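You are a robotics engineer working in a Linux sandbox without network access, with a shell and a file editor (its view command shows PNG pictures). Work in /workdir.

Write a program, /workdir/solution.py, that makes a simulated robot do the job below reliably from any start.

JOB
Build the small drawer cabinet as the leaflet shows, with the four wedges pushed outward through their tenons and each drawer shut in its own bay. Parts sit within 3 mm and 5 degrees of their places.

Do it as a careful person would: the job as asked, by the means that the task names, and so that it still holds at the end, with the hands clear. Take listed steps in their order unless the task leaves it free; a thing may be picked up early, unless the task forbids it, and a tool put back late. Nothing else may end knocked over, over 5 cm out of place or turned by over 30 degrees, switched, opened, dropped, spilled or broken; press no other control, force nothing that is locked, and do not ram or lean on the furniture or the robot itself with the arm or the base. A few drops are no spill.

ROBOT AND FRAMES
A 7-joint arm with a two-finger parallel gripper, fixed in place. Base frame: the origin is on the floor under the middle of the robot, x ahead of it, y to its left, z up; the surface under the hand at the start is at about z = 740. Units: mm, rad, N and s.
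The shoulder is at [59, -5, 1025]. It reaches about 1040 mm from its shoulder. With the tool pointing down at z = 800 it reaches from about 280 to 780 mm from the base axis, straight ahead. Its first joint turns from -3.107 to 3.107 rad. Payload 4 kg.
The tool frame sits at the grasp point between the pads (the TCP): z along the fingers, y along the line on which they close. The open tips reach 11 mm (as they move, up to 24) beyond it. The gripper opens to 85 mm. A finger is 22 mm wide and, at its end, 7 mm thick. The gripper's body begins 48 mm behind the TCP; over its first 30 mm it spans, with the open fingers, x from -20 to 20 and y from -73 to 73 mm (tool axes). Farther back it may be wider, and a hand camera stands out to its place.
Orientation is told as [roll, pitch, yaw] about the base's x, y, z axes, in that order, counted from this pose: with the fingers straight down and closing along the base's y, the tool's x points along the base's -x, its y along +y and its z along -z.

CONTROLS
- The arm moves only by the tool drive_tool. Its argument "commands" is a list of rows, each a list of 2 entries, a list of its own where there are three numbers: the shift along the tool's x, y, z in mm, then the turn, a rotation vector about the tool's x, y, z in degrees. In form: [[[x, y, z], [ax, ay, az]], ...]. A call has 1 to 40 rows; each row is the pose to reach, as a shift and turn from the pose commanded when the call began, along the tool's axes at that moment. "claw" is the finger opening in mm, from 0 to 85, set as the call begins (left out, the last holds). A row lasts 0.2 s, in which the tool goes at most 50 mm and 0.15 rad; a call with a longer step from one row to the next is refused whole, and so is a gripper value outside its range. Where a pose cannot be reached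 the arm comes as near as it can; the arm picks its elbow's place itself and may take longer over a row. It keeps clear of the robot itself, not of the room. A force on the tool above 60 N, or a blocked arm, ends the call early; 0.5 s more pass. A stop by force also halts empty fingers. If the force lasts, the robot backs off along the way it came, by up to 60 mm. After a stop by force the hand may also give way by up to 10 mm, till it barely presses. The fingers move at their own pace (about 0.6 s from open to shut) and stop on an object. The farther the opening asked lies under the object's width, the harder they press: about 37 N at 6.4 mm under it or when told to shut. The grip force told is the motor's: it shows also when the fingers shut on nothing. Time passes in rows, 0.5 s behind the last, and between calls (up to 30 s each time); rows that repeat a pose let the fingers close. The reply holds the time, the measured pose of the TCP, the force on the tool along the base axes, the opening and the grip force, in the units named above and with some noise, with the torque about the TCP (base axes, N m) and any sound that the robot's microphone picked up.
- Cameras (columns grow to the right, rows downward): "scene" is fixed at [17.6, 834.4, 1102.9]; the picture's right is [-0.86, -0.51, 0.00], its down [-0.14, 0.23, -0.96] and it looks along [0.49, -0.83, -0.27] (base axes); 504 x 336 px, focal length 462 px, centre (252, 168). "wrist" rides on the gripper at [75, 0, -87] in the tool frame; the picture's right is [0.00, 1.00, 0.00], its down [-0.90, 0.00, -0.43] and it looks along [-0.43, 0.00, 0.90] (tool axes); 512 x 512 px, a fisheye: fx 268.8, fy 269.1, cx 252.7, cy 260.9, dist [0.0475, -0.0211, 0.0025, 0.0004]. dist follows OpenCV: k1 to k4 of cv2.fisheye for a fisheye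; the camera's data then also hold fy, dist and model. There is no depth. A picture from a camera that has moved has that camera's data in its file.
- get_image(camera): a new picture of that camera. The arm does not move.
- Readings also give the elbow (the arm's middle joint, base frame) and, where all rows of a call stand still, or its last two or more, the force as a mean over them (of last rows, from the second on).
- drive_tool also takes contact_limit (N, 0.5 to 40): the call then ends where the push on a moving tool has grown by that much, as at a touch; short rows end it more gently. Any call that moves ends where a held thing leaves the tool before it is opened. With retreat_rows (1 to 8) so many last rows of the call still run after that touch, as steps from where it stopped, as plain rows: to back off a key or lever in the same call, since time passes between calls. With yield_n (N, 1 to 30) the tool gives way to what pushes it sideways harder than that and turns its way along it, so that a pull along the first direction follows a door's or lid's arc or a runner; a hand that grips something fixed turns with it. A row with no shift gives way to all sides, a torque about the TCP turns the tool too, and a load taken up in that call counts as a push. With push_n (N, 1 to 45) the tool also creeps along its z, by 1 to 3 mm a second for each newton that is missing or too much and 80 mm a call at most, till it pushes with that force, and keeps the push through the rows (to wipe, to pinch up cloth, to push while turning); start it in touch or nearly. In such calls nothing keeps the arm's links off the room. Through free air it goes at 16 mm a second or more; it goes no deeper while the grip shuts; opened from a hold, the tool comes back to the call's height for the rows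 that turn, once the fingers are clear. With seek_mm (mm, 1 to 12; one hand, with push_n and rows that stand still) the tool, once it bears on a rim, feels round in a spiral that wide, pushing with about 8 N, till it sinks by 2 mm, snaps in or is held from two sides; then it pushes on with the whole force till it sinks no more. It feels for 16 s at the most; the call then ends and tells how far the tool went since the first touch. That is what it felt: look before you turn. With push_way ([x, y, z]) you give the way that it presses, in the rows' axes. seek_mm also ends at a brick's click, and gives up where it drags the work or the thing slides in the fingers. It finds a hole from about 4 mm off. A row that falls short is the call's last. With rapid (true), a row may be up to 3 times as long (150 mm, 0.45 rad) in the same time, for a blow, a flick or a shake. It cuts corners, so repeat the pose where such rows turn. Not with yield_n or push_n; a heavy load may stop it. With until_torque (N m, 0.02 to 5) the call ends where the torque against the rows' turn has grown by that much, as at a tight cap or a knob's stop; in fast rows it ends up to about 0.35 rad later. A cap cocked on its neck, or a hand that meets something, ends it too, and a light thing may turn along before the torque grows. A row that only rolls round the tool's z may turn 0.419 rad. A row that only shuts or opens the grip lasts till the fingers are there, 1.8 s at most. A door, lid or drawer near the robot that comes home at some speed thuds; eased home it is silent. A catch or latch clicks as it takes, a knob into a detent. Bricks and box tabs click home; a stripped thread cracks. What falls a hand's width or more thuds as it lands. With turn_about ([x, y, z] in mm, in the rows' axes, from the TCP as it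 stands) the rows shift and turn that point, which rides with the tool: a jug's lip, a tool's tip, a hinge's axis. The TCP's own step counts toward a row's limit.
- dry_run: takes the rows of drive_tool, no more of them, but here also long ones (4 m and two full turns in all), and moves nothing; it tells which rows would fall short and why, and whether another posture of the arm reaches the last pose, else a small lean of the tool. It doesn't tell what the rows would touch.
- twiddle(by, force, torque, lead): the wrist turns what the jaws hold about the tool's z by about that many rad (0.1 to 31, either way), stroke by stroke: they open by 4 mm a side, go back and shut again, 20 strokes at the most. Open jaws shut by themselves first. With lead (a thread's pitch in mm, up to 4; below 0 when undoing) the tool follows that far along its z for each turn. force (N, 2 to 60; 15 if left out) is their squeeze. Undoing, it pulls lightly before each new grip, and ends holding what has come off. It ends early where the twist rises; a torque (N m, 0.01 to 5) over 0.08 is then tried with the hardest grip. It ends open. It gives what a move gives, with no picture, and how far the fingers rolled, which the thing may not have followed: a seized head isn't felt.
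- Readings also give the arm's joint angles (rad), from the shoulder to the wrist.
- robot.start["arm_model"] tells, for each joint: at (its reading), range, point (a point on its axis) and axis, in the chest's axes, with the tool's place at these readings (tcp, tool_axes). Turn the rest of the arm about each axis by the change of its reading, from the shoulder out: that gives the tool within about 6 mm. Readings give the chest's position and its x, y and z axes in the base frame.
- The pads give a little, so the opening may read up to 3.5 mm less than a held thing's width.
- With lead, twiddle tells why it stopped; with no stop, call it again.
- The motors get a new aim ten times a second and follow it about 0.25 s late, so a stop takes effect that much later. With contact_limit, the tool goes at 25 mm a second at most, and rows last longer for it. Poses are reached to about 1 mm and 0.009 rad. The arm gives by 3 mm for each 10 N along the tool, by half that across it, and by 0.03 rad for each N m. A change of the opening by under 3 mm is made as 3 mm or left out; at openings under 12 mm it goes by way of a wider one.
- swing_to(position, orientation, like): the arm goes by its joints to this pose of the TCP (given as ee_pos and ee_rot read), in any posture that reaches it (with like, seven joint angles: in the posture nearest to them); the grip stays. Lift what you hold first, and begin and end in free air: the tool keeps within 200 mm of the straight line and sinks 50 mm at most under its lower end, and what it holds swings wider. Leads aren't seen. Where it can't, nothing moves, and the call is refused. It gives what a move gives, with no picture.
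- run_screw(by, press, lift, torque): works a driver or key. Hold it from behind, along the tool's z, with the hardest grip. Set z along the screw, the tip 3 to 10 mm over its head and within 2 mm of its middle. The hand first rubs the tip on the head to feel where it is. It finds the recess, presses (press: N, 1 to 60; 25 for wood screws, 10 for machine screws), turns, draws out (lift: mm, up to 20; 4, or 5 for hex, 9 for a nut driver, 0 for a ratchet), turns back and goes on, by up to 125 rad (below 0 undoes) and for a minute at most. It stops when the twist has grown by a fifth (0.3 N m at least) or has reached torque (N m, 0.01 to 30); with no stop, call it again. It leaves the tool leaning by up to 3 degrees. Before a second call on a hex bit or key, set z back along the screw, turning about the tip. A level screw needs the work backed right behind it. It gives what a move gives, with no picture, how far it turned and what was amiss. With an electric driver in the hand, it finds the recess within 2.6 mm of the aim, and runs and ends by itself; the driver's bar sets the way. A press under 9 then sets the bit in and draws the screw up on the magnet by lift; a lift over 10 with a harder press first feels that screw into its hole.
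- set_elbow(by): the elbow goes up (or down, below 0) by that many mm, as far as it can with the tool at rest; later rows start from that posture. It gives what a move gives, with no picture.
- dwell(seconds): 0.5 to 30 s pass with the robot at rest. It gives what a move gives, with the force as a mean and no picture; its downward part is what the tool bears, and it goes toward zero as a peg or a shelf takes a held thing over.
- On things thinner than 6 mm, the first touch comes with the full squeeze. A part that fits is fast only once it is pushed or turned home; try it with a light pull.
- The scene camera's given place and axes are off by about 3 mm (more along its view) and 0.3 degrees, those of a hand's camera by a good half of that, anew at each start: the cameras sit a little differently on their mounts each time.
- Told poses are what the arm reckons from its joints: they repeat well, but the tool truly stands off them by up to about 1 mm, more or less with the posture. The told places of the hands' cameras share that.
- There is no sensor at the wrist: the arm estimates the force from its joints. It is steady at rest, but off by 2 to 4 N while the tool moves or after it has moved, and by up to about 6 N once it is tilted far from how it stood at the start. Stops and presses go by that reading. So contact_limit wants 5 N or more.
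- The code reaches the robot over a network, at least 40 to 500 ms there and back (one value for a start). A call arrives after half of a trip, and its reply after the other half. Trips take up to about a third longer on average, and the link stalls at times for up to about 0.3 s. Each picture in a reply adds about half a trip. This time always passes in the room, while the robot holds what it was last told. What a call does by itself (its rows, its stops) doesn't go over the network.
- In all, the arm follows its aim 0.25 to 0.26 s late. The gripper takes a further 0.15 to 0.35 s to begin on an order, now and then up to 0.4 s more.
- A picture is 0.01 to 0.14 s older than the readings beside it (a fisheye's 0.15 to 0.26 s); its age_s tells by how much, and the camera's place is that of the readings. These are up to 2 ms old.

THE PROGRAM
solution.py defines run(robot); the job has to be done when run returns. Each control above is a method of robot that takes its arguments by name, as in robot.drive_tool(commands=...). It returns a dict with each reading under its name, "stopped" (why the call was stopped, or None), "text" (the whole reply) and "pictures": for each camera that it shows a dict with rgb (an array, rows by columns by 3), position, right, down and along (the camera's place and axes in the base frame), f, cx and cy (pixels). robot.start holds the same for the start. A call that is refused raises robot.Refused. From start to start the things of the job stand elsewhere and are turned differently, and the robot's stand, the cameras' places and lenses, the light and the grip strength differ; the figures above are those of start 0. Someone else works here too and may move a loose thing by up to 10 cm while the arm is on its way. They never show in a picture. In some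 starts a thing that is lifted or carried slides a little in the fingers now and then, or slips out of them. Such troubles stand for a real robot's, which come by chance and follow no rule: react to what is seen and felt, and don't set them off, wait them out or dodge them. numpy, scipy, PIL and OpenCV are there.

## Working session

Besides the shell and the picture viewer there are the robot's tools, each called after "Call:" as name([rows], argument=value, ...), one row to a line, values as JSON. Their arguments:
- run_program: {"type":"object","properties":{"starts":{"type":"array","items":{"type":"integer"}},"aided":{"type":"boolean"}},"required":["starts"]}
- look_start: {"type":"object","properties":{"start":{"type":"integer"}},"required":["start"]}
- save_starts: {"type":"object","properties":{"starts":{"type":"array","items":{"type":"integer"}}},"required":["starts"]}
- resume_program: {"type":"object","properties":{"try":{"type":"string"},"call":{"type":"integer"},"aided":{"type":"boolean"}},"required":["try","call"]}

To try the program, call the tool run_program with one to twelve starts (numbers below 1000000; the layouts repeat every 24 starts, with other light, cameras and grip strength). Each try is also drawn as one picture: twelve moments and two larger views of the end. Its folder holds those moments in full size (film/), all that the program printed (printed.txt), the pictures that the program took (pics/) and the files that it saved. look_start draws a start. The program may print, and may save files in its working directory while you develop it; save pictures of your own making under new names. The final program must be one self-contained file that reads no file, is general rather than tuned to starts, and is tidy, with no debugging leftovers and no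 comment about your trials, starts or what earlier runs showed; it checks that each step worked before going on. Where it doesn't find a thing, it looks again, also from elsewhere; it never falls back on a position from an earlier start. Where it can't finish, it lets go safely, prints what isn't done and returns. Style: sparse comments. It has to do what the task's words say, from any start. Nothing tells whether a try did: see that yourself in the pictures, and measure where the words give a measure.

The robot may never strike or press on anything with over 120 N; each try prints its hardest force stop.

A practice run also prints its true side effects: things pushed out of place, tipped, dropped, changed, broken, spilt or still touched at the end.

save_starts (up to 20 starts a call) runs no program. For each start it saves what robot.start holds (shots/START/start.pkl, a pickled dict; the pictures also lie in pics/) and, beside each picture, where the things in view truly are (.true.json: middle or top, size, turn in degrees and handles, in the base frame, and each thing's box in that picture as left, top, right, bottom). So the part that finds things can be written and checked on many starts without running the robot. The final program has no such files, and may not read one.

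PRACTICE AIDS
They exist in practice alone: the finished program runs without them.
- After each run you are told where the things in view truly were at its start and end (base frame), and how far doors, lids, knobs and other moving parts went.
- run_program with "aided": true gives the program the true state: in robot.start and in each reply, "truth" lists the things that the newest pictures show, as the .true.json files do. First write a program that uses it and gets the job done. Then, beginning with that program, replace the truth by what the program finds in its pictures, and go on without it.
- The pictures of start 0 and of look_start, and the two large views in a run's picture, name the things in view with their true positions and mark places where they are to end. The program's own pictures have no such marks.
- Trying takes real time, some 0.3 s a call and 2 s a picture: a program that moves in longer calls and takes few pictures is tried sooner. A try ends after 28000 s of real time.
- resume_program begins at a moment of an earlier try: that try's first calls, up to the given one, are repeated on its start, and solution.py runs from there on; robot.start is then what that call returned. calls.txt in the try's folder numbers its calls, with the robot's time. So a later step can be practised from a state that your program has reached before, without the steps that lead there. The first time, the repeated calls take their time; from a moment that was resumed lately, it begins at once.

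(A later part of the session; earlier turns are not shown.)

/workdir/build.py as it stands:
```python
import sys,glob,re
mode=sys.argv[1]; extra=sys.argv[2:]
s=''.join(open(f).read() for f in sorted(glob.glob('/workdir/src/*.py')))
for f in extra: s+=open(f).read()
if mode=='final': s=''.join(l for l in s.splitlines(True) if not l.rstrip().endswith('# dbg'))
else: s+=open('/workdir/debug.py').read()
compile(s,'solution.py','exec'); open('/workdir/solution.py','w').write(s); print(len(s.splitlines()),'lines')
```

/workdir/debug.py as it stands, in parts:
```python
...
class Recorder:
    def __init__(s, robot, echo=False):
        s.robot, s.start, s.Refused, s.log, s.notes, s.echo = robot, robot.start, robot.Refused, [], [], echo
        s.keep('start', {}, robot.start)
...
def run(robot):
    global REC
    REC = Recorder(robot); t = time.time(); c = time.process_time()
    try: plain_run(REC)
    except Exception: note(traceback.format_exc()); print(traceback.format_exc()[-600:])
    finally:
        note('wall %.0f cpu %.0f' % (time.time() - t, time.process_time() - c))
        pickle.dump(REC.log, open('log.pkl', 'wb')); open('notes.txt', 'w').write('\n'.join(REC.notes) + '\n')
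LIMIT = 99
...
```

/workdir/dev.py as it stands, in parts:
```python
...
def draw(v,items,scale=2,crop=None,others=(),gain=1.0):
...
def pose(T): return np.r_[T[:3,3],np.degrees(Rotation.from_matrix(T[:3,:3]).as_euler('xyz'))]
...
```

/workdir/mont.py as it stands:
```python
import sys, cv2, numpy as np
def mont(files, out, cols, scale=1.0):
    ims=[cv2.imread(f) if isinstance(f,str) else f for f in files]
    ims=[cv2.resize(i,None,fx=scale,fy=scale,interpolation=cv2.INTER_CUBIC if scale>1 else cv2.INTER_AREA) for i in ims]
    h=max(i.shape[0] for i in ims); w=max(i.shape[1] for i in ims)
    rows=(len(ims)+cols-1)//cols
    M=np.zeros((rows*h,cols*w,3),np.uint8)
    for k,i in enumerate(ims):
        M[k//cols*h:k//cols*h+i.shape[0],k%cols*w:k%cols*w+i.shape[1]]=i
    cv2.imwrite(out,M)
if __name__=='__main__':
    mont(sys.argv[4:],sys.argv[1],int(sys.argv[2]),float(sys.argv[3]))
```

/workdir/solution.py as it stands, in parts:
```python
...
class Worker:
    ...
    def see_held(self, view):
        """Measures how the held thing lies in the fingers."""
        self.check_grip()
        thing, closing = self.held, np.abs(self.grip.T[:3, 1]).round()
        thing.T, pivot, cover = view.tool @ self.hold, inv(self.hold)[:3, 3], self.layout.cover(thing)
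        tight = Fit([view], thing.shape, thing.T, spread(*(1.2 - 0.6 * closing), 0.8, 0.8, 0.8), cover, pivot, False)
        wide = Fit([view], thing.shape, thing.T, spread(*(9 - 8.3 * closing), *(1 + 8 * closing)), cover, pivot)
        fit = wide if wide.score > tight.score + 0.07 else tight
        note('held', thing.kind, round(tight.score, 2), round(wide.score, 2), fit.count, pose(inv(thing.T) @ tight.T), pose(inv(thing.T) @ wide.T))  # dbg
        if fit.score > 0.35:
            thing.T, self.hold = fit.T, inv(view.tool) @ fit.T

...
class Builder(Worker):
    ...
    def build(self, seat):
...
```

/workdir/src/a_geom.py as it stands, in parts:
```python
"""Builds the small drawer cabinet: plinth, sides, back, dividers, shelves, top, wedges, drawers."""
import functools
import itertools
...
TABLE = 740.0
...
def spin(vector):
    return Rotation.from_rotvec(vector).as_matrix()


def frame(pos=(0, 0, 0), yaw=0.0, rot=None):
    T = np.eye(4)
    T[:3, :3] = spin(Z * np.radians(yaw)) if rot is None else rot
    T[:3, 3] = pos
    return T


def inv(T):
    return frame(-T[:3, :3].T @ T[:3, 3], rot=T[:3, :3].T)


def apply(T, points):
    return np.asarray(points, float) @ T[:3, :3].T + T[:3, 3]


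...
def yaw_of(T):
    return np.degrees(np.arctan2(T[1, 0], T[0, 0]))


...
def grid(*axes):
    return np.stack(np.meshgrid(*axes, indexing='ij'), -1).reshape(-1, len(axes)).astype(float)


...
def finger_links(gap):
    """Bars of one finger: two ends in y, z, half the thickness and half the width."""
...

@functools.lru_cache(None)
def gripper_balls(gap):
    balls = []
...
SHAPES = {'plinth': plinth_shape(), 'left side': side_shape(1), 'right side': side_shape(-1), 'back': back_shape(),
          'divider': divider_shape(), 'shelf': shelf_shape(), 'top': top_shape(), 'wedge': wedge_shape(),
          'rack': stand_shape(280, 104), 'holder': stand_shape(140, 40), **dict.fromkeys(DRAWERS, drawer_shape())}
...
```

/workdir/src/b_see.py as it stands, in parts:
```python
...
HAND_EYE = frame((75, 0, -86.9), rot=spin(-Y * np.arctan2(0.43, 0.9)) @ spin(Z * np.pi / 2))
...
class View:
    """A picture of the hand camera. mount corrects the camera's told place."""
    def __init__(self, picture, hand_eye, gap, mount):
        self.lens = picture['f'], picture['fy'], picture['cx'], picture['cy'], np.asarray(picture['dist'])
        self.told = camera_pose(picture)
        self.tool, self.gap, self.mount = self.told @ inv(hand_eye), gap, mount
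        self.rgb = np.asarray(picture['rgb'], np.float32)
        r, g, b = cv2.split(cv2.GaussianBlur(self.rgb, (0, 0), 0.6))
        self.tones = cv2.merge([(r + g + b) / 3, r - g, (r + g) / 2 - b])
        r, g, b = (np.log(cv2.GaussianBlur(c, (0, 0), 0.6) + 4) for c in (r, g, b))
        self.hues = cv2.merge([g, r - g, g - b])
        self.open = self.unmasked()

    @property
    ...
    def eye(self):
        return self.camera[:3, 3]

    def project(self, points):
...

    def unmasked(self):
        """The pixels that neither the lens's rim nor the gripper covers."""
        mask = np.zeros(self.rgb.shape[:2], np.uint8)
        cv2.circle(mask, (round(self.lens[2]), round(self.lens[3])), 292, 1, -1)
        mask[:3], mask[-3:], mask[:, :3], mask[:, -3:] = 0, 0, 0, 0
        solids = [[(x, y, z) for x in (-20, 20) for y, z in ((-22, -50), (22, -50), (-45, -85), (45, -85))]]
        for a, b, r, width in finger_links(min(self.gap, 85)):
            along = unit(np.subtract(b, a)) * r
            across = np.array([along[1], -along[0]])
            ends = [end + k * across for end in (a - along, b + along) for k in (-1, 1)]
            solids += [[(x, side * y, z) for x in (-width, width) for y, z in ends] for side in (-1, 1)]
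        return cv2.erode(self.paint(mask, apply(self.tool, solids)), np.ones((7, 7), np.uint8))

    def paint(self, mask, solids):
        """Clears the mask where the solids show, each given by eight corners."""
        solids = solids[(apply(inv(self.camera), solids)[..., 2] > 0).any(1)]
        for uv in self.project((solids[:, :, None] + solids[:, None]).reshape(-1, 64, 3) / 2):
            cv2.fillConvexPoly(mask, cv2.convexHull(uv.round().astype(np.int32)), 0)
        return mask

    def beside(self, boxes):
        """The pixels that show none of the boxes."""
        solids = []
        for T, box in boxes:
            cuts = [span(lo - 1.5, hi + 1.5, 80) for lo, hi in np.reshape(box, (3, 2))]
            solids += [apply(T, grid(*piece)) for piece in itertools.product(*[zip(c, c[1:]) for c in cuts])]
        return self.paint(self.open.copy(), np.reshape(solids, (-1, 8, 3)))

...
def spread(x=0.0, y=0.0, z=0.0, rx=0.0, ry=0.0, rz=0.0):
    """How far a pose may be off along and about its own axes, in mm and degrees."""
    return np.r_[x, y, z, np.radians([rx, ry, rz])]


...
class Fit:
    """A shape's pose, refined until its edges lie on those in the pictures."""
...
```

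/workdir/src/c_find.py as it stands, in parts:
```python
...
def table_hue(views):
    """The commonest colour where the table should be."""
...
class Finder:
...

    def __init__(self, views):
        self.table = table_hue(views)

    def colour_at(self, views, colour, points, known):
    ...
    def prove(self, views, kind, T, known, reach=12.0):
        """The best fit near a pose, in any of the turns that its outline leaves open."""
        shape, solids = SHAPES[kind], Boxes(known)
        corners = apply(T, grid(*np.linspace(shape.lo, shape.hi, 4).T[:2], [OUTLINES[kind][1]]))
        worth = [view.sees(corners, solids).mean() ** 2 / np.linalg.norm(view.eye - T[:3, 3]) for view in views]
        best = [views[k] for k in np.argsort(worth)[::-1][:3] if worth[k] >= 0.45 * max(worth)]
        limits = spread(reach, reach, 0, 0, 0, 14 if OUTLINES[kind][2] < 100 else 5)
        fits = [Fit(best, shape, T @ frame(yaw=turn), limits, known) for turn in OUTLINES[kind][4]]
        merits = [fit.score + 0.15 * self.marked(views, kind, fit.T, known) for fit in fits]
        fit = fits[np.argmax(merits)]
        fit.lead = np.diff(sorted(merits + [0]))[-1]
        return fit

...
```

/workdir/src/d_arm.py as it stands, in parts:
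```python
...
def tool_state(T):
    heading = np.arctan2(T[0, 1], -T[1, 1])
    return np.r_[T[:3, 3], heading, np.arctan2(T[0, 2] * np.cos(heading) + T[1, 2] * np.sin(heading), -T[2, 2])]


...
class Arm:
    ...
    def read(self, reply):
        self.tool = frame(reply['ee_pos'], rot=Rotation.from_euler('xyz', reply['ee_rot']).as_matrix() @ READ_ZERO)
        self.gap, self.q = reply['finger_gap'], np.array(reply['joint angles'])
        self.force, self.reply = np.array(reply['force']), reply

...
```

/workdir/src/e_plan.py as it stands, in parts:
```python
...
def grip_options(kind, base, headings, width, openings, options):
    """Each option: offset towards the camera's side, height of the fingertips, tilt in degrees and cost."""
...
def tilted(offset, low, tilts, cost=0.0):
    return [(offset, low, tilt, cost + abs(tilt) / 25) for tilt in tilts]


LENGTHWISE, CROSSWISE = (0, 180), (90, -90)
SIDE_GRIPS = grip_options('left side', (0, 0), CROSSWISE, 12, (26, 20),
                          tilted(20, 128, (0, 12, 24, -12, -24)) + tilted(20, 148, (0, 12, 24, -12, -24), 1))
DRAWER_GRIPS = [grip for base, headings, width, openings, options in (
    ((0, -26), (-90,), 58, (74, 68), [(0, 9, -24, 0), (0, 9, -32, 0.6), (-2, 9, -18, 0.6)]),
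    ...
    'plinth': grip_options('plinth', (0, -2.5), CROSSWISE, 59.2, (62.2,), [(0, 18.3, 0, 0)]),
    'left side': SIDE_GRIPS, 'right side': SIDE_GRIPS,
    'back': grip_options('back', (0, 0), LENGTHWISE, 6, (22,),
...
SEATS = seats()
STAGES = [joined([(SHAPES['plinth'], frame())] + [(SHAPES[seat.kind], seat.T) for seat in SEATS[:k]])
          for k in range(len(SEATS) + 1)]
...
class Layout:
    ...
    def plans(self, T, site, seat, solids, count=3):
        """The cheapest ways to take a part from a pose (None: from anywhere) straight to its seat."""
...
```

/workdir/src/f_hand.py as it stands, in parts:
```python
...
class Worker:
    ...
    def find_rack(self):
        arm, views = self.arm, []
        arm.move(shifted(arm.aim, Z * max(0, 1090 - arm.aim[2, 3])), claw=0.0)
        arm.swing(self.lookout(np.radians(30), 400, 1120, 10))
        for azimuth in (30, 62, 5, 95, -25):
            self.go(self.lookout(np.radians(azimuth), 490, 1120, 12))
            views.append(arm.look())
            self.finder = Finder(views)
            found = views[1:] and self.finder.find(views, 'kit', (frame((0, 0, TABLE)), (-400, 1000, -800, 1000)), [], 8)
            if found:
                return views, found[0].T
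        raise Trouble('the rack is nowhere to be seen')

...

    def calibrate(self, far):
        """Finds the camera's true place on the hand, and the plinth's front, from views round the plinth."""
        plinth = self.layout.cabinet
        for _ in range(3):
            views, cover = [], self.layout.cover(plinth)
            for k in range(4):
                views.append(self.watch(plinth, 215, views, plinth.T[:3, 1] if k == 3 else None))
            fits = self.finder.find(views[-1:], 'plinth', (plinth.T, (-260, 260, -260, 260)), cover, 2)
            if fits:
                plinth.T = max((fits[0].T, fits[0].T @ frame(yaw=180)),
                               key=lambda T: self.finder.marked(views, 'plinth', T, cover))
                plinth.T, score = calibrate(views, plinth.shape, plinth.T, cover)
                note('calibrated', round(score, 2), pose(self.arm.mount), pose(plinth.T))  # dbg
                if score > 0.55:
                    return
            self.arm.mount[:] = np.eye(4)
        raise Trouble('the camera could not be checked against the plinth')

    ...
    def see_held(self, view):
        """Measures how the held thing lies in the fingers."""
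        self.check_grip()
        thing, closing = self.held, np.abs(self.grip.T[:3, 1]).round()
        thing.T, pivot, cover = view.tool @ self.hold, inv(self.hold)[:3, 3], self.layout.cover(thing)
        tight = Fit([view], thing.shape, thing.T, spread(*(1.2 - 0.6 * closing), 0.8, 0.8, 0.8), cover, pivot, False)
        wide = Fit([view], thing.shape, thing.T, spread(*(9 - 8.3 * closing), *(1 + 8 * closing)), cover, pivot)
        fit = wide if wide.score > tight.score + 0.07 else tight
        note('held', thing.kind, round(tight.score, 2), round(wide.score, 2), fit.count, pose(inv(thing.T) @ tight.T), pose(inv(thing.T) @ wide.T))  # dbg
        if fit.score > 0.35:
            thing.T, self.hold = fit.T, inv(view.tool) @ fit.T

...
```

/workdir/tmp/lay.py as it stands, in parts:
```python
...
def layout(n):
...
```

```bash
cd /workdir && cat runs/013_start1/notes.txt | cut -c1-230 | head -20; cat runs/013_start6/notes.txt | cut -c1-230; ls runs/013_start1/pics | head -60 | tr '\n' ' '; cat dev.py
```

```text
[7 14] find kit [(0.54, 0.46, 2058), (0.53, 0.09, 722), (0.52, 0.13, 780), (0.52, 0.16, 224), (0.49, 0.07, 705), (0.45, 0.09, 1027), (0.45, 0.07, 911), (0.44, 0.24, 1990)]
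[15 25] find plinth [(0.94, 0.58, 919), (0.86, 0.26, 966), (0.54, 0.4, 934)]
[24 50] find plinth [(0.9, 0.31, 324), (0.62, 0.23, 254)]
[32 64] find plinth [(0.95, 0.39, 324), (0.6, 0.22, 324)]
[41 88] find plinth [(0.89, 0.38, 324), (0.61, 0.23, 259)]
[41 88] Traceback (most recent call last):
  File "solution.py", line 1615, in run
    try: plain_run(REC)
         ~~~~~~~~~^^^^^
  File "solution.py", line 1582, in run
    builder.work()
    ~~~~~~~~~~~~^^
  File "solution.py", line 1573, in work
    self.survey()
    ~~~~~~~~~~~^^
  File "solution.py", line 1270, in survey
    self.calibrate(views)
    ~~~~~~~~~~~~~~^^^^^^^
  File "solution.py", line 1296, in calibrate
    raise Trouble('the camera could not be checked against the plinth')
[7 13] find kit [(0.56, 0.63, 1950), (0.52, 0.29, 1956), (0.49, 0.08, 571), (0.41, 0.1, 850), (0.41, 0.11, 815), (0.37, 0.09, 499), (0.3, 0.25, 1068), (0.27, 0.18, 539)]
[15 25] find plinth [(0.94, 0.33, 972), (0.84, 0.84, 943), (0.53, 0.23, 965)]
[24 49] find plinth [(0.91, 0.71, 324), (0.53, 0.35, 317)]
[24 49] calibrated 0.91 [ 0.26 -0.37 -0.59  0.09  0.14  0.09] [550.4  256.45 739.     0.     0.   -37.98]
[24 49] find top [(0.96, 0.82, 780), (0.58, 0.23, 716), (0.57, 0.14, 780)]
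[24 49] find shelf [(0.93, 0.66, 772), (0.92, 0.71, 787), (0.7, 0.35, 424), (0.52, 0.43, 808)]
[24 49] find blue drawer [(0.95, 0.63, 608)]
[24 49] find red drawer [(0.82, 0.66, 570)]
[24 49] find yellow drawer [(0.81, 0.63, 436), (0.39, 0.24, 443)]
[24 49] find wedge [(0.98, 0.56, 134), (0.95, 0.61, 193), (0.91, 0.6, 201), (0.74, 0.62, 177), (0.45, 0.28, 83), (0.31, 0.35, 39)]
[24 49] left side [-117.    0.   24.    0.    0.    0.] err [ 0.1  1.2 -0.5] -0 tilt 0
[24 49] right side [-67.   0.  24.   0.   0.   0.] err [-0.6  0.8 -0.5] -0 tilt 0
[24 49] back [295.  73.   6.   0.   0.   0.] err [-0.4 -0.  -1.5] -0 tilt 0
[24 49] divider [-15.   0.  10.   0.   0.   0.] err [ 0.1  1.  -1.5] -0 tilt 0
[24 49] divider [29.  0. 10.  0.  0.  0.] err [ 0.1  0.8 -1.5] -0 tilt 0
[24 49] divider [73.  0. 10.  0.  0.  0.] err [-0.8  0.7 -1.5] -0 tilt 0
[24 49] divider [117.   0.  10.   0.   0.   0.] err [-0.7  0.5 -1.5] -0 tilt 0
[24 49] plinth [323.69 -53.35   0.     0.     0.     7.11] err [-0.6  0.4 -1. ] 0 tilt 0
[24 49] top [654.25  96.43   0.     0.     0.    -0.39] err [-0.2  0.1 -1. ] 180 tilt 0
[24 49] shelf [ 576.9  -163.43    0.      0.      0.     -2.21] err [ 0.2  0.4 -0.5] -0 tilt 0
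[24 49] shelf [644.07 -43.31   0.     0.     0.    12.04] err [-0.3  0.6 -0.5] -0 tilt 0
[24 49] blue drawer [-146.82 -133.03    0.      0.      0.    -42.85] err [-1.2  1.1 -1. ] -1 tilt 0
[24 49] red drawer [  15.86 -113.43    0.      0.      0.      4.78] err [-0.7  1.  -1. ] -0 tilt 0
[24 49] yellow drawer [ 142.89 -123.13    0.      0.      0.     -4.18] 
[24 49] wedge [152.38 143.14   0.     0.     0.    63.9 ] err [-0.4  1.5 -1. ] 1 tilt 0
[24 49] wedge [ 273.77 -168.09    0.      0.      0.     80.83] err [-1.1  0.8 -1. ] -2 tilt 0
[24 49] wedge [296.54 141.64   0.     0.     0.   146.55] true?
[24 49] wedge [ 387.09 -172.38    0.      0.      0.     79.22] err [-3.1  6.5 -1. ] -178 tilt 0
[26 64] follow right side 0.54 250 [ 0.12 -0.9  -0.02 -0.19  0.22  0.02] err [-0.7  0.1 -0.5] -0 tilt 0
[26 64] == right side [  0.   -20.   172.5   -1.57   0.  ] 26 0
[28 68] follow right side 0.72 100 [ 0.29 -0.92  0.01  0.11 -0.27  0.02] err [-1.6 -0.6 -0.5] -0 tilt 0
[28 68] follow red drawer 0.65 218 [ 0.72 -0.99  0.    0.    0.   -0.14] 
[30 72] gripped right side gap 11.9 off [ 0.05  0.08 -0.08 -0.1   0.21 -0.14] F [ 0.4 -0.1 -0.8]
[34 87] held right side 0.45 0.68 64 [ 1.66  2.2   0.06  0.54 -0.45  0.35] [-0.44 27.74  5.8   6.86  0.13 -0.15]
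[34 87] cabinet 0.89 301 [ 0.37 -0.91  0.09  0.    0.   -0.02] err [-0.9 -0.5 -0.9] 0 tilt 0
[36 89] held right side 0.6 0.66 66 [-0.06  0.22  0.    0.03  0.04  0.03] [ 0.05 -0.36 -0.71 -1.87 -0.05 -0.09]
[36 89] cabinet 0.88 265 [ 0.2  -0.04  0.12  0.    0.   -0.06] err [-0.7 -0.7 -0.9] -0 tilt 0
[37 91] ready right side [-0.31 -0.03  0.1   0.   -0.08  0.14] F [ 0.5 -0.4 -1.7]
[38 92] stop stopped in row 5: the force on the tool changed by as much as was asked; the commanded pose now lies on the row's line, as far along as the tool got off 19.1 0.2 [ 0.6 -1.6  0. ] [ 0.38  0.8   0.13  0.95 -0.02  1.49 -
[38 92] pushed False F [ 0.6 -1.6  0. ] [0.2, 0.09, -0.21] None None
[39 92] held right side 0.59 0.7 56 [-0.82  0.15 -0.06  0.03  0.28  0.02] [-0.66 -0.85 -0.9  -2.13  0.17 -0.12]
[39 92] cabinet 0.88 266 [-0.25  0.15  0.12  0.    0.   -0.02] err [-0.8 -0.4 -0.9] -0 tilt 0
[39 92] short 16.6 [-0.34 -0.23 16.62] [-2.18  0.14 -0.17] err [11.6 15.3  1.2] -0 tilt 7
[41 94] held right side 0.67 0.71 59 [ 0.27  0.49  0.05  0.1  -0.12 -0.04] [ 0.3   0.09 -0.4  -1.31 -0.15 -0.07]
[41 94] cabinet 0.88 265 [ 0.27  0.01  0.13  0.    0.   -0.  ] err [-0.6 -0.5 -0.9] -0 tilt 0
[42 96] ready right side [ 0.3   0.75  0.06  0.04  0.06 -0.3 ] F [ 2.3 -1.4 -4.1]
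[43 98] stop stopped in row 5: the force on the tool changed by as much as was asked; the commanded pose now lies on the row's line, as far along as the tool got off 19.2 0.3 [ 2.5 -0.1 -1.1] [ 0.37  0.76  0.13  1.03 -0.04  1.42 -
[43 98] pushed False F [ 2.5 -0.1 -1.1] [0.16, 0.44, -0.22] None None
[44 98] held right side 0.64 0.72 56 [-0.45 -0.39 -0.12 -0.11  0.13 -0.03] [-0.5  -2.78 -0.59 -2.3   0.15 -0.03]
[44 98] cabinet 0.88 265 [-0.02  0.1   0.15  0.    0.    0.04] err [-0.6 -0.5 -0.8] -0 tilt 0
[44 98] short 16.9 [-1.58 -3.38 16.94] [-2.46  0.23  0.26] err [12.3 16.9  1.5] 0 tilt 5
[46 99] held right side 0.72 0.75 56 [ 0.06  0.26  0.01  0.05 -0.02 -0.  ] [ 0.06 -2.05  9.56 -3.62 -0.03  0.01]
[46 99] cabinet 0.88 266 [-0.08 -0.26  0.08  0.    0.   -0.05] err [-0.8 -0.6 -0.9] -0 tilt 0
[47 101] ready right side [0.29 0.35 0.74 0.04 0.37 0.18] F [ 1.8  1.  -0.5]
[48 103] stop stopped in row 6: the force on the tool changed by as much as was asked; the commanded pose now lies on the row's line, as far along as the tool got off 19.1 0.3 [ 1.3 -1.1  0. ] [ 0.36  0.72  0.13  1.1  -0.05  1.35 
[48 103] pushed False F [ 1.3 -1.1  0. ] [0.2, 0.33, -0.16] None None
[49 103] held right side 0.71 0.76 56 [-0.15 -0.21 -0.08 -0.06  0.05 -0.  ] [-0.16 -3.94  9.04 -4.39  0.07  0.02]
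[49 103] cabinet 0.89 267 [ 0.03 -0.14  0.08  0.    0.   -0.02] err [-0.9 -0.7 -0.9] -0 tilt 0
[49 103] short 17.5 [-0.47 -1.19 17.5 ] [-0.36 -0.05 -0.12] err [11.9 16.3  2.1] -0 tilt 3
[51 104] held right side 0.69 0.68 56 [ 0.07  0.24  0.07  0.04 -0.04 -0.01] [ 0.06  0.07  2.03 -1.11 -0.03  0.01]
[51 104] cabinet 0.89 267 [ 0.11  0.29  0.14  0.    0.   -0.02] err [-0.6 -0.6 -0.9] -0 tilt 0
[52 106] ready right side [ 0.4   0.44  0.01 -0.08 -0.18  0.15] F [ 2.2 -0.1 -2. ]
[53 108] stop stopped in row 5: the force on the tool changed by as much as was asked; the commanded pose now lies on the row's line, as far along as the tool got off 19.0 0.3 [ 1.9  0.2 -0.4] [ 0.36  0.72  0.13  1.11 -0.06  1.35 
[53 108] pushed False F [ 1.9  0.2 -0.4] [0.02, 0.4, -0.26] None None
[54 108] held right side 0.69 0.71 56 [-0.06 -0.01  0.03 -0.03  0.02  0.  ] [-0.08 -1.74 -0.25 -1.5   0.03  0.01]
[54 108] cabinet 0.9 268 [-0.07 -0.16  0.08  0.    0.    0.05] err [-0.7 -0.7 -0.9] -0 tilt 0
[54 108] short 17.7 [-0.88 -0.18 17.68] [ 0.01  0.19 -0.17] err [12.3 16.8  2.3] -0 tilt 3
[55 110] Traceback (most recent call last):
  File "solution.py", line 1615, in run
    try: plain_run(REC)
         ~~~~~~~~~^^^^^
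  File "solution.py", line 1582, in run
    builder.work()
    ~~~~~~~~~~~~^^
  File "solution.py", line 1577, in work
    self.build(seat)
    ~~~~~~~~~~^^^^^^
  File "solution.py", line 1556, in build
    self.put_in(seat, turn)
    ~~~~~~~~~~~^^^^^^^^^^^^
  File "solution.py", line 1535, in put_in
    raise Trouble(f'the {seat.name} does not go in')
<run_path>.Trouble: the right side does not go in

[55 110] wall 190 cpu 13
000_scene.json 000_scene.png 000_wrist.json 000_wrist.png 005_wrist.json 005_wrist.png 007_wrist.json 007_wrist.png 010_wrist.json 010_wrist.png 012_wrist.json 012_wrist.png 015_wrist.json 015_wrist.png 017_wrist.json 017_wrist.png 020_wrist.json 020_wrist.png 022_wrist.json 022_wrist.png 025_wrist.json 025_wrist.png 029_wrist.json 029_wrist.png 032_wrist.json 032_wrist.png 034_wrist.json 034_wrist.png 037_wrist.json 037_wrist.png 039_wrist.json 039_wrist.png 042_wrist.json 042_wrist.png 044_wrist.json 044_wrist.png 047_wrist.json 047_wrist.png 051_wrist.json 051_wrist.png import glob, json, os, pickle, sys, time
src=''.join(open(f).read() for f in sorted(glob.glob('/workdir/src/*.py')))
exec(compile(src,'src','exec'),globals())
np.set_printoptions(precision=2,suppress=True,linewidth=170)
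from mont import mont
from lib0 import loadpic
CAM=frame((75,0,-87),rot=np.array([[0,1,0],[-0.9015,0,-0.4328],[-0.4328,0,0.9015]]).T)
def oldview(f,gap,mount):
    p=loadpic(f); ax=np.array([p[k] for k in('right','down','along')]).T
    return View(p,CAM,gap,mount)
def draw(v,items,scale=2,crop=None,others=(),gain=1.0):
    rgb=255*(v.rgb/255)**(1/gain)
    im=cv2.resize(np.clip(rgb,0,255).astype(np.uint8)[:,:,::-1],None,fx=scale,fy=scale,interpolation=cv2.INTER_CUBIC).copy()
    cs,_=cv2.findContours(v.open,cv2.RETR_LIST,cv2.CHAIN_APPROX_NONE)
    cv2.drawContours(im,[c*scale for c in cs],-1,(255,0,0),1)
    alluv=[]
    for shape,T in items:
        e=Edges(v,shape,T,list(others),4)
        if not e.count: continue
        o,w=e.match(1.0); alluv.append(e.uv)
        for uv,ww in zip(e.uv,w):
            cv2.circle(im,tuple(((uv+0.5)*scale-0.5).round().astype(int).tolist()),1,(0,255,0) if ww>0.4 else (0,0,255),-1)
    if crop and alluv:
        u=np.vstack(alluv); c=(u.min(0)+u.max(0))/2; c=np.clip(c,crop/2,512-crop/2); x0,y0=((c-crop/2)*scale).astype(int)
        im=im[y0:y0+crop*scale,x0:x0+crop*scale]
    return im
def pose(T): return np.r_[T[:3,3],np.degrees(Rotation.from_matrix(T[:3,:3]).as_euler('xyz'))]
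def orth(view,o,u,v,ur,vr,S=6,tick=10,gain=1.0):
    o,u,v=[np.array(a,float) for a in (o,u,v)]
    U,V=np.meshgrid(np.arange(ur[0]*S,ur[1]*S)/S,np.arange(vr[0]*S,vr[1]*S)/S)
    uv=view.project(o+U[...,None]*u+V[...,None]*v).astype(np.float32)
    im=cv2.remap(view.rgb[:,:,::-1],uv[...,0],uv[...,1],cv2.INTER_CUBIC)
    im=np.clip(255*(np.clip(im,0,255)/255.)**(1/gain),0,255).astype(np.uint8).copy()
    for a in range(int(np.ceil(ur[0]/tick))*tick,int(ur[1]),tick):
        x=int((a-ur[0])*S); cv2.putText(im,str(a),(x-10,12),0,0.4,(255,255,0),1)
        for b in range(int(np.ceil(vr[0]/tick))*tick,int(vr[1]),tick):
            y=int((b-vr[0])*S); cv2.drawMarker(im,(x,y),(255,0,255),0,5,1)
    for b in range(int(np.ceil(vr[0]/tick))*tick,int(vr[1]),tick):
        cv2.putText(im,str(b),(0,int((b-vr[0])*S)+4),0,0.4,(255,255,0),1)
    return im
KIND={'cabinet plinth':('plinth',0),'left cabinet side':('left side',24),'right cabinet side':('right side',24),'white back panel':('back',6),'brown divider':('divider',10),'lipped shelf':('shelf',0),'crested top board':('top',0),'dark wedge':('wedge',0),'blue drawer':('blue drawer',0),'red drawer':('red drawer',0),'yellow drawer':('yellow drawer',0)}
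def truth_pose(t):
    kind,z=KIND[t['name']]; T=frame(t['centre'][:2]+[TABLE+z],t['yaw']-(90 if kind=='wedge' else 0))
    if kind in DRAWERS: T=T@frame((0,8,0))
    return kind,T
def truths(lists):
    out=[]
    for l in lists:
        for t in l:
            if t['name'] not in KIND: continue
            k,T=truth_pose(t)
            if not any(k==k2 and apart(T,T2)[0]<8 for k2,T2 in out): out.append((k,T))
    return out
def survey(run):
    L=pickle.load(open(f'runs/{run}/log.pkl','rb')); fs=sorted(glob.glob(f'runs/{run}/pics/*_wrist.png'))[1:]
    mount=np.eye(4); return [View(loadpic(f),HAND_EYE,0,mount) for f in fs], truths([d['truth'] for _,_,d in L if 'truth' in d]), L
def shape_of(k): return SHAPES[k]
```

```bash
cd /workdir && cat >> dev.py <<'E'
def note(*a): print(*a)
def versus(*a): return ''
def runviews(run,mount=None):
    """log index (1-based count as in notes) -> View"""
    L=pickle.load(open(f'runs/{run}/log.pkl','rb')); fs=sorted(glob.glob(f'runs/{run}/pics/*_wrist.png'))
    mount=np.eye(4) if mount is None else mount; gap=85; out={}; metas=[(f,json.load(open(f[:-4]+'.json'))) for f in fs]
    for i,(n,kw,d) in enumerate(L):
        gap=d.get('finger_gap',gap)
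        if n=='get_image' and 'wrist' in d.get('pictures',{}):
            p=d['pictures']['wrist']; k=min(range(len(metas)),key=lambda k:np.abs(np.array(metas[k][1]['position'])-p['position']).sum()+abs(int(os.path.basename(metas[k][0])[:3])-i)*1e-3)
            q=dict(p); q['rgb']=cv2.imread(metas[k][0])[:,:,::-1]; v=View(q,HAND_EYE,gap,mount); v.truth=d.get('truth'); v.file=metas[k][0]; out[i+1]=v
    return out,L
def mount_of(run):
    import re
    for l in open(f'runs/{run}/notes.txt'):
        if ' calibrated ' in l:
            v=np.array(re.findall(r'\[([^\]]*)\]',l)[1].split(),float); M=frame(v[:3],rot=Rotation.from_euler('xyz',v[3:],degrees=True).as_matrix())
    return M
def P(*v): return frame(v[:3],rot=Rotation.from_euler('xyz',v[3:],degrees=True).as_matrix())
def save(name,ims,cols=2):
    h=max(i.shape[0] for i in ims); w=max(i.shape[1] for i in ims)
    ims=[cv2.copyMakeBorder(i,0,h-i.shape[0],0,w-i.shape[1],0) for i in ims]+[np.zeros((h,w,3),np.uint8)]*(-len(ims)%cols)
    cv2.imwrite(name,np.vstack([np.hstack(ims[k:k+cols]) for k in range(0,len(ims),cols)]))
E
cat > tmp/t1.py <<'E'
from dev import *
V,L=runviews('013_start1'); print(list(V))
T=frame((546,126,740),-44)
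save('tmp/o.png',[draw(V[k],[(SHAPES['plinth'],T)],1) for k in (18,20,22,24) if k in V]or[draw(V[k],[(SHAPES['plinth'],T)],1) for k in list(V)[6:10]],2)
for k in list(V)[6:10]:
    f=Fit([V[k]],SHAPES['plinth'],T,spread(12,12,0,0,0,5)); g=Fit([V[k]],SHAPES['plinth'],T,spread(12,12,5,1,1,5)); print(k,f.score,pose(f.T),g.score,pose(g.T))
E
./r tmp/t1.py
```

```text
[5, 7, 9, 11, 13, 15, 17, 19, 21, 24, 26, 28, 30, 32, 34, 36, 38, 41]
17 0.2551065188279342 [545.76 125.83 740.     0.     0.   -44.64] 0.9630687018282802 [546.54 125.71 735.95   0.03  -0.08 -44.68]
19 0.2985602140335835 [544.37 126.78 740.     0.     0.   -44.86] 0.9608964626030361 [546.34 125.41 735.81   0.03  -0.17 -44.67]
21 0.26525439083360225 [545.5  127.56 740.     0.     0.   -44.77] 0.9533621183154828 [547.02 125.8  735.86   0.1    0.04 -44.67]
24 0.36077726878006783 [547.52 122.95 740.     0.     0.   -44.64] 0.9494221449781652 [546.38 125.24 735.99   0.17   0.11 -44.7 ]
```

View /workdir/tmp/o.png

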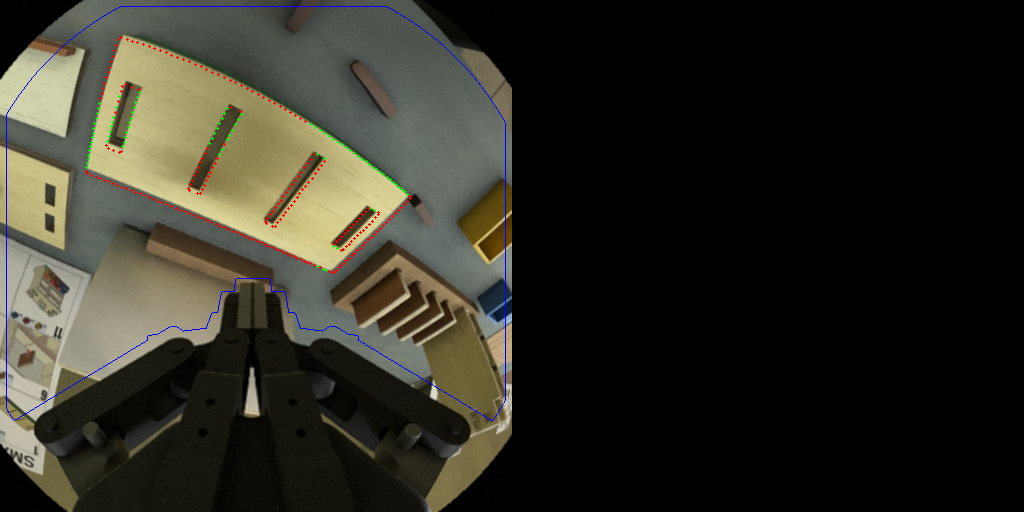

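```bash
cd /workdir && cat > tmp/t1.py <<'E'
from dev import *
run='013_start6'
V,L=runviews(run,mount_of(run)); print(list(V))
g=SIDE_GRIPS[0]; print(pose(g.T))
C=frame((550.4,256.45,739),-38)
save('tmp/o.png',[draw(V[k],[(SHAPES['right side'],V[k].tool@inv(g.T))],2,crop=400) for k in (34,36)],2)
E
./r tmp/t1.py
```

```text
[5, 7, 9, 11, 13, 15, 17, 19, 21, 24, 26, 28, 34, 36, 39, 41, 44, 46, 49, 51, 54]
[  0.   20.  152.5 180.    0.   90. ]
```

View /workdir/tmp/o.png

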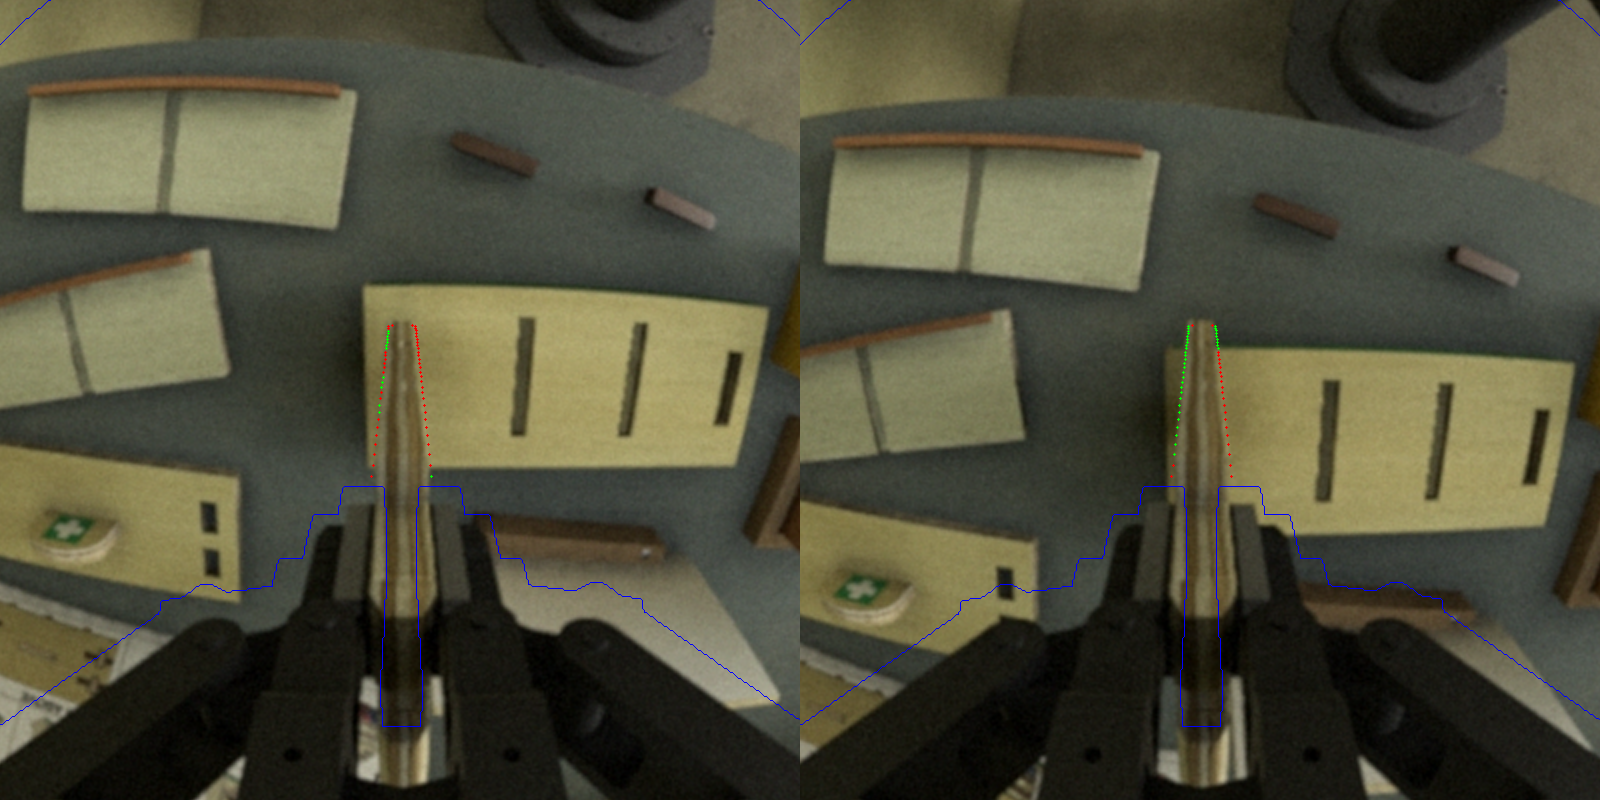

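```bash
cd /workdir && python3 - <<'E'
import re
def sub(f,a,b,n=1):
    s=open(f).read(); assert s.count(a)>=1,(f,a); open(f,'w').write(s.replace(a,b) if n==0 else s.replace(a,b,n))
open('ed.py','w').write('''def sub(f,a,b,n=1):
    f='/workdir/src/'+[x for x in __import__('os').listdir('/workdir/src') if x.startswith(f)][0]
    s=open(f).read(); assert s.count(a)>=1,(f,a); assert n==0 or s.count(a)==1,('ambiguous',f,a); open(f,'w').write(s.replace(a,b))
def between(f,a,b,new):
    f='/workdir/src/'+[x for x in __import__('os').listdir('/workdir/src') if x.startswith(f)][0]
    s=open(f).read(); assert s.count(a)==1,(f,a,s.count(a)); i=s.index(a); j=s.index(b,i+1) if b else len(s); open(f,'w').write(s[:i]+new+s[j:])
''')
from ed import *
sub('a','''@functools.lru_cache(None)
def gripper_balls''','''def gripper_boxes(tool, gap):
    boxes = [(tool, (-20, 20, -22, 22, -85, -50)), (tool, (-20, 20, -40, 40, -110, -74))]
    for (a, b, r, width), side in itertools.product(finger_links(min(gap, 85)), (-1, 1)):
        y, z = np.subtract(b, a) * (side, 1)
        bar = frame((0, side * a[0], a[1]), rot=spin(X * np.arctan2(z, y)))
        boxes.append((tool @ bar, (-width, width, -r, np.hypot(y, z) + r, -r, r)))
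    return boxes


@functools.lru_cache(None)
def gripper_balls''')
between('b','    def unmasked(self):','    def beside','''    def paint(self, mask, solids):
        """Clears the mask where the solids show, each given by eight corners."""
        solids = solids[(apply(inv(self.camera), solids)[..., 2] > 0).any(1)]
        for uv in self.project((solids[:, :, None] + solids[:, None]).reshape(-1, 64, 3) / 2):
            cv2.fillConvexPoly(mask, cv2.convexHull(uv.round().astype(np.int32)), 0)
        return mask

    def of_hand(self):
        """The same picture with the gripper not masked out, for what is held in front of it."""
        view = copy.copy(self)
        view.open = self.disc
        return view

''')
sub('b','''        self.open = self.unmasked()
''','''        self.disc = np.zeros(self.rgb.shape[:2], np.uint8)
        cv2.circle(self.disc, (round(self.lens[2]), round(self.lens[3])), 289, 1, -1)
        self.disc[:6], self.disc[-6:], self.disc[:, :6], self.disc[:, -6:] = 0, 0, 0, 0
        hand = np.array([apply(T, grid(*np.reshape(box, (3, 2)))) for T, box in gripper_boxes(self.tool, gap)])
        self.open = self.disc & cv2.erode(self.paint(np.ones_like(self.disc), hand), np.ones((7, 7), np.uint8))
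''')
sub('a','import functools','import copy\nimport functools')
sub('c','''    def __init__(self, views):
        self.table = table_hue(views)
''','''    def __init__(self, views):
        self.table, self.depth_doubt = table_hue(views), 6.0
''')
sub('c','limits = spread(reach, reach, 0, 0, 0, 14','limits = spread(reach, reach, self.depth_doubt, 0, 0, 14')
sub('f','''                plinth.T, score = calibrate(views, plinth.shape, plinth.T, cover)
''','''                plinth.T, score = calibrate(views, plinth.shape, frame((*plinth.T[:2, 3], TABLE), yaw_of(plinth.T)), cover)
''')
sub('f','''                if score > 0.55:
                    return
''','''                if score > 0.55:
                    self.finder.depth_doubt = 0.0
                    return
''')
sub('f','''            if found:
                return views, found[0].T
''','''            if found:
                return views, frame((*found[0].T[:2, 3], TABLE), yaw_of(found[0].T))
''')
sub('f','def calibrate(self, far):','def calibrate(self):')
sub('f','self.calibrate(views)','self.calibrate()')
sub('f','''        thing.T, pivot, cover = view.tool @ self.hold, inv(self.hold)[:3, 3], self.layout.cover(thing)
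''','''        thing.T, pivot = view.tool @ self.hold, inv(self.hold)[:3, 3]
        view, cover = view.of_hand(), self.layout.cover(thing) + gripper_boxes(view.tool, view.gap)
''')
between('e','SIDE_GRIPS =','DRAWER_GRIPS','''

def side_grips(inward):
    edge_on = tilted(20, 128, (0, 12, 24, -12, -24), 3) + tilted(20, 148, (0, 12, 24, -12, -24), 4)
    return (grip_options('left side', (0, 0), [inward], 66, (80,), tilted(0, 155, (0, 12, -10)))
            + grip_options('left side', (0, 0), [inward + 180], 66, (80,), tilted(0, 155, (0, 12, -10), 1.5))
            + grip_options('left side', (0, 0), CROSSWISE, 12, (26, 20), edge_on))


''')
sub('e',"'left side': SIDE_GRIPS, 'right side': SIDE_GRIPS","'left side': side_grips(0), 'right side': side_grips(180)")
E
cat > tmp/t1.py <<'E'
from dev import *
from tmp.lay import layout
for n in range(24):
    st,lay=layout(n); site=lay.cabinet.T; out=[]
    for seat in SEATS[:2]:
        t=[t for t in lay.things if t.kind==seat.kind][0]
        lay.cabinet.shape=STAGES[seat.index]
        p=lay.plans(t.T,site,seat,lay.solids(t))
        out.append((round(p[0][0],1),p[0][1].width,np.degrees(tool_state(p[0][1].T)[3:]).round().tolist()) if p else None)
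        lay.things.remove(t)
    print(n,out)
E
./r tmp/t1.py
```

```text
0 [(0.0, 66, [180.0, 0.0]), (0.0, 66, [0.0, 0.0])]
1 [(0.0, 66, [180.0, 0.0]), (0.0, 66, [0.0, 0.0])]
2 [(0.0, 66, [180.0, 0.0]), (0.0, 66, [0.0, 0.0])]
3 [(0.0, 66, [180.0, 0.0]), (0.0, 66, [0.0, 0.0])]
4 [(0.0, 66, [180.0, 0.0]), (0.4, 66, [0.0, -10.0])]
5 [(0.0, 66, [180.0, 0.0]), (0.0, 66, [0.0, 0.0])]
6 [(0.0, 66, [180.0, 0.0]), (0.0, 66, [0.0, 0.0])]
7 [(0.0, 66, [180.0, 0.0]), (0.4, 66, [0.0, -10.0])]
8 [(0.0, 66, [180.0, 0.0]), (0.0, 66, [0.0, 0.0])]
9 [(0.0, 66, [180.0, 0.0]), (0.4, 66, [0.0, -10.0])]
10 [(0.0, 66, [180.0, 0.0]), (0.0, 66, [0.0, 0.0])]
11 [(0.0, 66, [180.0, 0.0]), (0.0, 66, [0.0, 0.0])]
12 [(0.0, 66, [180.0, 0.0]), (0.0, 66, [0.0, 0.0])]
13 [(0.0, 66, [180.0, 0.0]), (0.4, 66, [0.0, -10.0])]
14 [(0.0, 66, [180.0, 0.0]), (0.0, 66, [0.0, 0.0])]
15 [(0.0, 66, [180.0, 0.0]), (0.0, 66, [0.0, 0.0])]
16 [(np.float64(0.5), 66, [180.0, 12.0]), (np.float64(0.8), 66, [0.0, -10.0])]
17 [(0.0, 66, [180.0, 0.0]), (0.0, 66, [0.0, 0.0])]
18 [(np.float64(0.0), 66, [180.0, 0.0]), (0.0, 66, [0.0, 0.0])]
19 [(np.float64(2.5), 66, [180.0, 0.0]), (np.float64(1.8), 66, [0.0, -10.0])]
20 [(0.0, 66, [180.0, 0.0]), (0.0, 66, [0.0, 0.0])]
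21 [(np.float64(1.0), 66, [180.0, -10.0]), (0.4, 66, [0.0, -10.0])]
22 [(0.0, 66, [180.0, 0.0]), (0.0, 66, [0.0, 0.0])]
23 [(0.5, 66, [180.0, 12.0]), (np.float64(0.8), 66, [0.0, -10.0])]
```

```bash
cd /workdir && python3 - <<'E'
from ed import *
between('e','def side_grips','DRAWER_GRIPS','''def side_grips(inward):
    return [grip for heading, cost in ((inward, 0), (inward + 180, 1.5))
            for grip in grip_options('left side', (0, 0), [heading], 66, (80,), tilted(0, 155, (0, 12, -10), cost))]


''')
sub('f',"pose(inv(thing.T) @ wide.T))  # dbg","pose(inv(thing.T) @ wide.T), versus(thing, fit.T), 'nominal', versus(thing, view.tool @ inv(self.grip.T)))  # dbg")
E
cat > mk.sh <<'E'
#!/bin/bash
cd /workdir && python3 build.py dbg && sed -i "s/^LIMIT = 99/LIMIT = ${1:-99}/" solution.py
E
chmod +x mk.sh; sed -i 's/print(traceback.format_exc()\[-600:\])/print(traceback.format_exc()[-150:])/' debug.py; ./mk.sh 7
```

```text
1644 lines
```

Call:
run_program(starts=[1,6], aided=true)

```text
start 1: the program ran to its end; ended at 253 s after 127 calls; force stops 0; side effects: kc shelf1 is still touched; picture: runs/014_start1/film.png
truly, at the start (base frame, mm): cabinet plinth middle [546.0, 126.0, 752.0], turned -44.0 degrees; left cabinet side middle [277.0, 464.0, 850.0], turned -45.0 degrees; right cabinet side middle [312.0, 429.0, 850.0], turned -45.0 degrees; white back panel middle [620.0, 224.0, 822.0], turned -45.0 degrees; brown divider middle [349.0, 392.0, 775.0], turned -45.0 degrees; brown divider middle [380.0, 361.0, 775.0], turned -45.0 degrees; brown divider middle [411.0, 330.0, 775.0], turned -45.0 degrees; brown divider middle [443.0, 298.0, 775.0], turned -45.0 degrees; lipped shelf middle [685.0, -150.0, 751.0], turned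 -40.0 degrees; lipped shelf middle [736.0, -54.0, 751.0], turned -45.0 degrees; crested top board middle [833.0, 27.0, 769.0], turned -45.0 degrees; dark wedge middle [388.0, 212.0, 748.0], turned 125.0 degrees; dark wedge middle [443.0, 83.0, 748.0], turned -60.0 degrees; dark wedge middle [479.0, 14.0, 748.0], turned 48.0 degrees; dark wedge middle [560.0, -66.0, 748.0], turned -145.0 degrees; blue drawer middle [176.0, 436.0, 760.0], turned -134.0 degrees
truly, at the end (base frame, mm): cabinet plinth middle [565.0, 154.0, 752.0], turned -33.0 degrees; left cabinet side middle [473.0, 217.0, 851.0], turned -33.0 degrees; right cabinet side middle [662.0, 96.0, 853.0], turned -34.0 degrees; white back panel middle [587.0, 187.0, 840.0], turned -33.0 degrees; brown divider middle [349.0, 392.0, 775.0], turned -45.0 degrees; brown divider middle [380.0, 361.0, 775.0], turned -45.0 degrees; brown divider middle [535.0, 171.0, 781.0], turned -33.0 degrees; brown divider middle [593.0, 133.0, 781.0], turned -33.0 degrees; lipped shelf middle [685.0, -150.0, 751.0], turned -40.0 degrees; lipped shelf middle [541.0, 109.0, 818.0], turned -51.0 degrees; crested top board middle [833.0, 27.0, 769.0], turned -45.0 degrees; dark wedge middle [388.0, 212.0, 748.0], turned 125.0 degrees; dark wedge middle [443.0, 83.0, 748.0], turned -60.0 degrees; dark wedge middle [479.0, 14.0, 748.0], turned 48.0 degrees; dark wedge middle [560.0, -66.0, 748.0], turned -145.0 degrees; blue drawer middle [176.0, 436.0, 760.0], turned -134.0 degrees
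ile "solution.py", line 1511, in see_cabinet
    raise Trouble('the cabinet is not where it was')
<run_path>.Trouble: the cabinet is not where it was

start 6: the program ran to its end; ended at 241 s after 119 calls; force stops 0; side effects: kc shelf0 is still touched; picture: runs/014_start6/film.png
truly, at the start (base frame, mm): cabinet plinth middle [551.0, 256.0, 752.0], turned -38.0 degrees; left cabinet side middle [277.0, 605.0, 850.0], turned -45.0 degrees; right cabinet side middle [313.0, 570.0, 850.0], turned -45.0 degrees; white back panel middle [620.0, 366.0, 822.0], turned -45.0 degrees; brown divider middle [349.0, 533.0, 775.0], turned -45.0 degrees; brown divider middle [380.0, 502.0, 775.0], turned -45.0 degrees; brown divider middle [412.0, 471.0, 775.0], turned -45.0 degrees; brown divider middle [443.0, 440.0, 775.0], turned -45.0 degrees; lipped shelf middle [651.0, -1.0, 751.0], turned -47.0 degrees; lipped shelf middle [784.0, 36.0, 751.0], turned -33.0 degrees; crested top board middle [890.0, 128.0, 769.0], turned 135.0 degrees; dark wedge middle [569.0, 515.0, 748.0], turned 108.0 degrees; dark wedge middle [514.0, 121.0, 748.0], turned -58.0 degrees; dark wedge middle [435.0, 210.0, 748.0], turned 128.0 degrees; blue drawer middle [155.0, 532.0, 760.0], turned -87.0 degrees; red drawer middle [286.0, 425.0, 760.0], turned -40.0 degrees
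truly, at the end (base frame, mm): cabinet plinth middle [554.0, 262.0, 752.0], turned -41.0 degrees; left cabinet side middle [475.0, 331.0, 850.0], turned -41.0 degrees; right cabinet side middle [634.0, 194.0, 850.0], turned -41.0 degrees; white back panel middle [579.0, 292.0, 840.0], turned -41.0 degrees; brown divider middle [349.0, 533.0, 775.0], turned -45.0 degrees; brown divider middle [380.0, 502.0, 775.0], turned -45.0 degrees; brown divider middle [527.0, 283.0, 781.0], turned -40.0 degrees; brown divider middle [577.0, 236.0, 785.0], turned -40.0 degrees; lipped shelf middle [498.0, 196.0, 817.0], turned -41.0 degrees; lipped shelf middle [784.0, 36.0, 751.0], turned -33.0 degrees; crested top board middle [890.0, 128.0, 769.0], turned 135.0 degrees; dark wedge middle [569.0, 515.0, 748.0], turned 108.0 degrees; dark wedge middle [514.0, 121.0, 748.0], turned -58.0 degrees; dark wedge middle [435.0, 210.0, 748.0], turned 128.0 degrees; dark wedge middle [670.0, 412.0, 748.0], turned -167.0 degrees; blue drawer middle [155.0, 532.0, 760.0], turned -87.0 degrees
ile "solution.py", line 1511, in see_cabinet
    raise Trouble('the cabinet is not where it was')
<run_path>.Trouble: the cabinet is not where it was
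```

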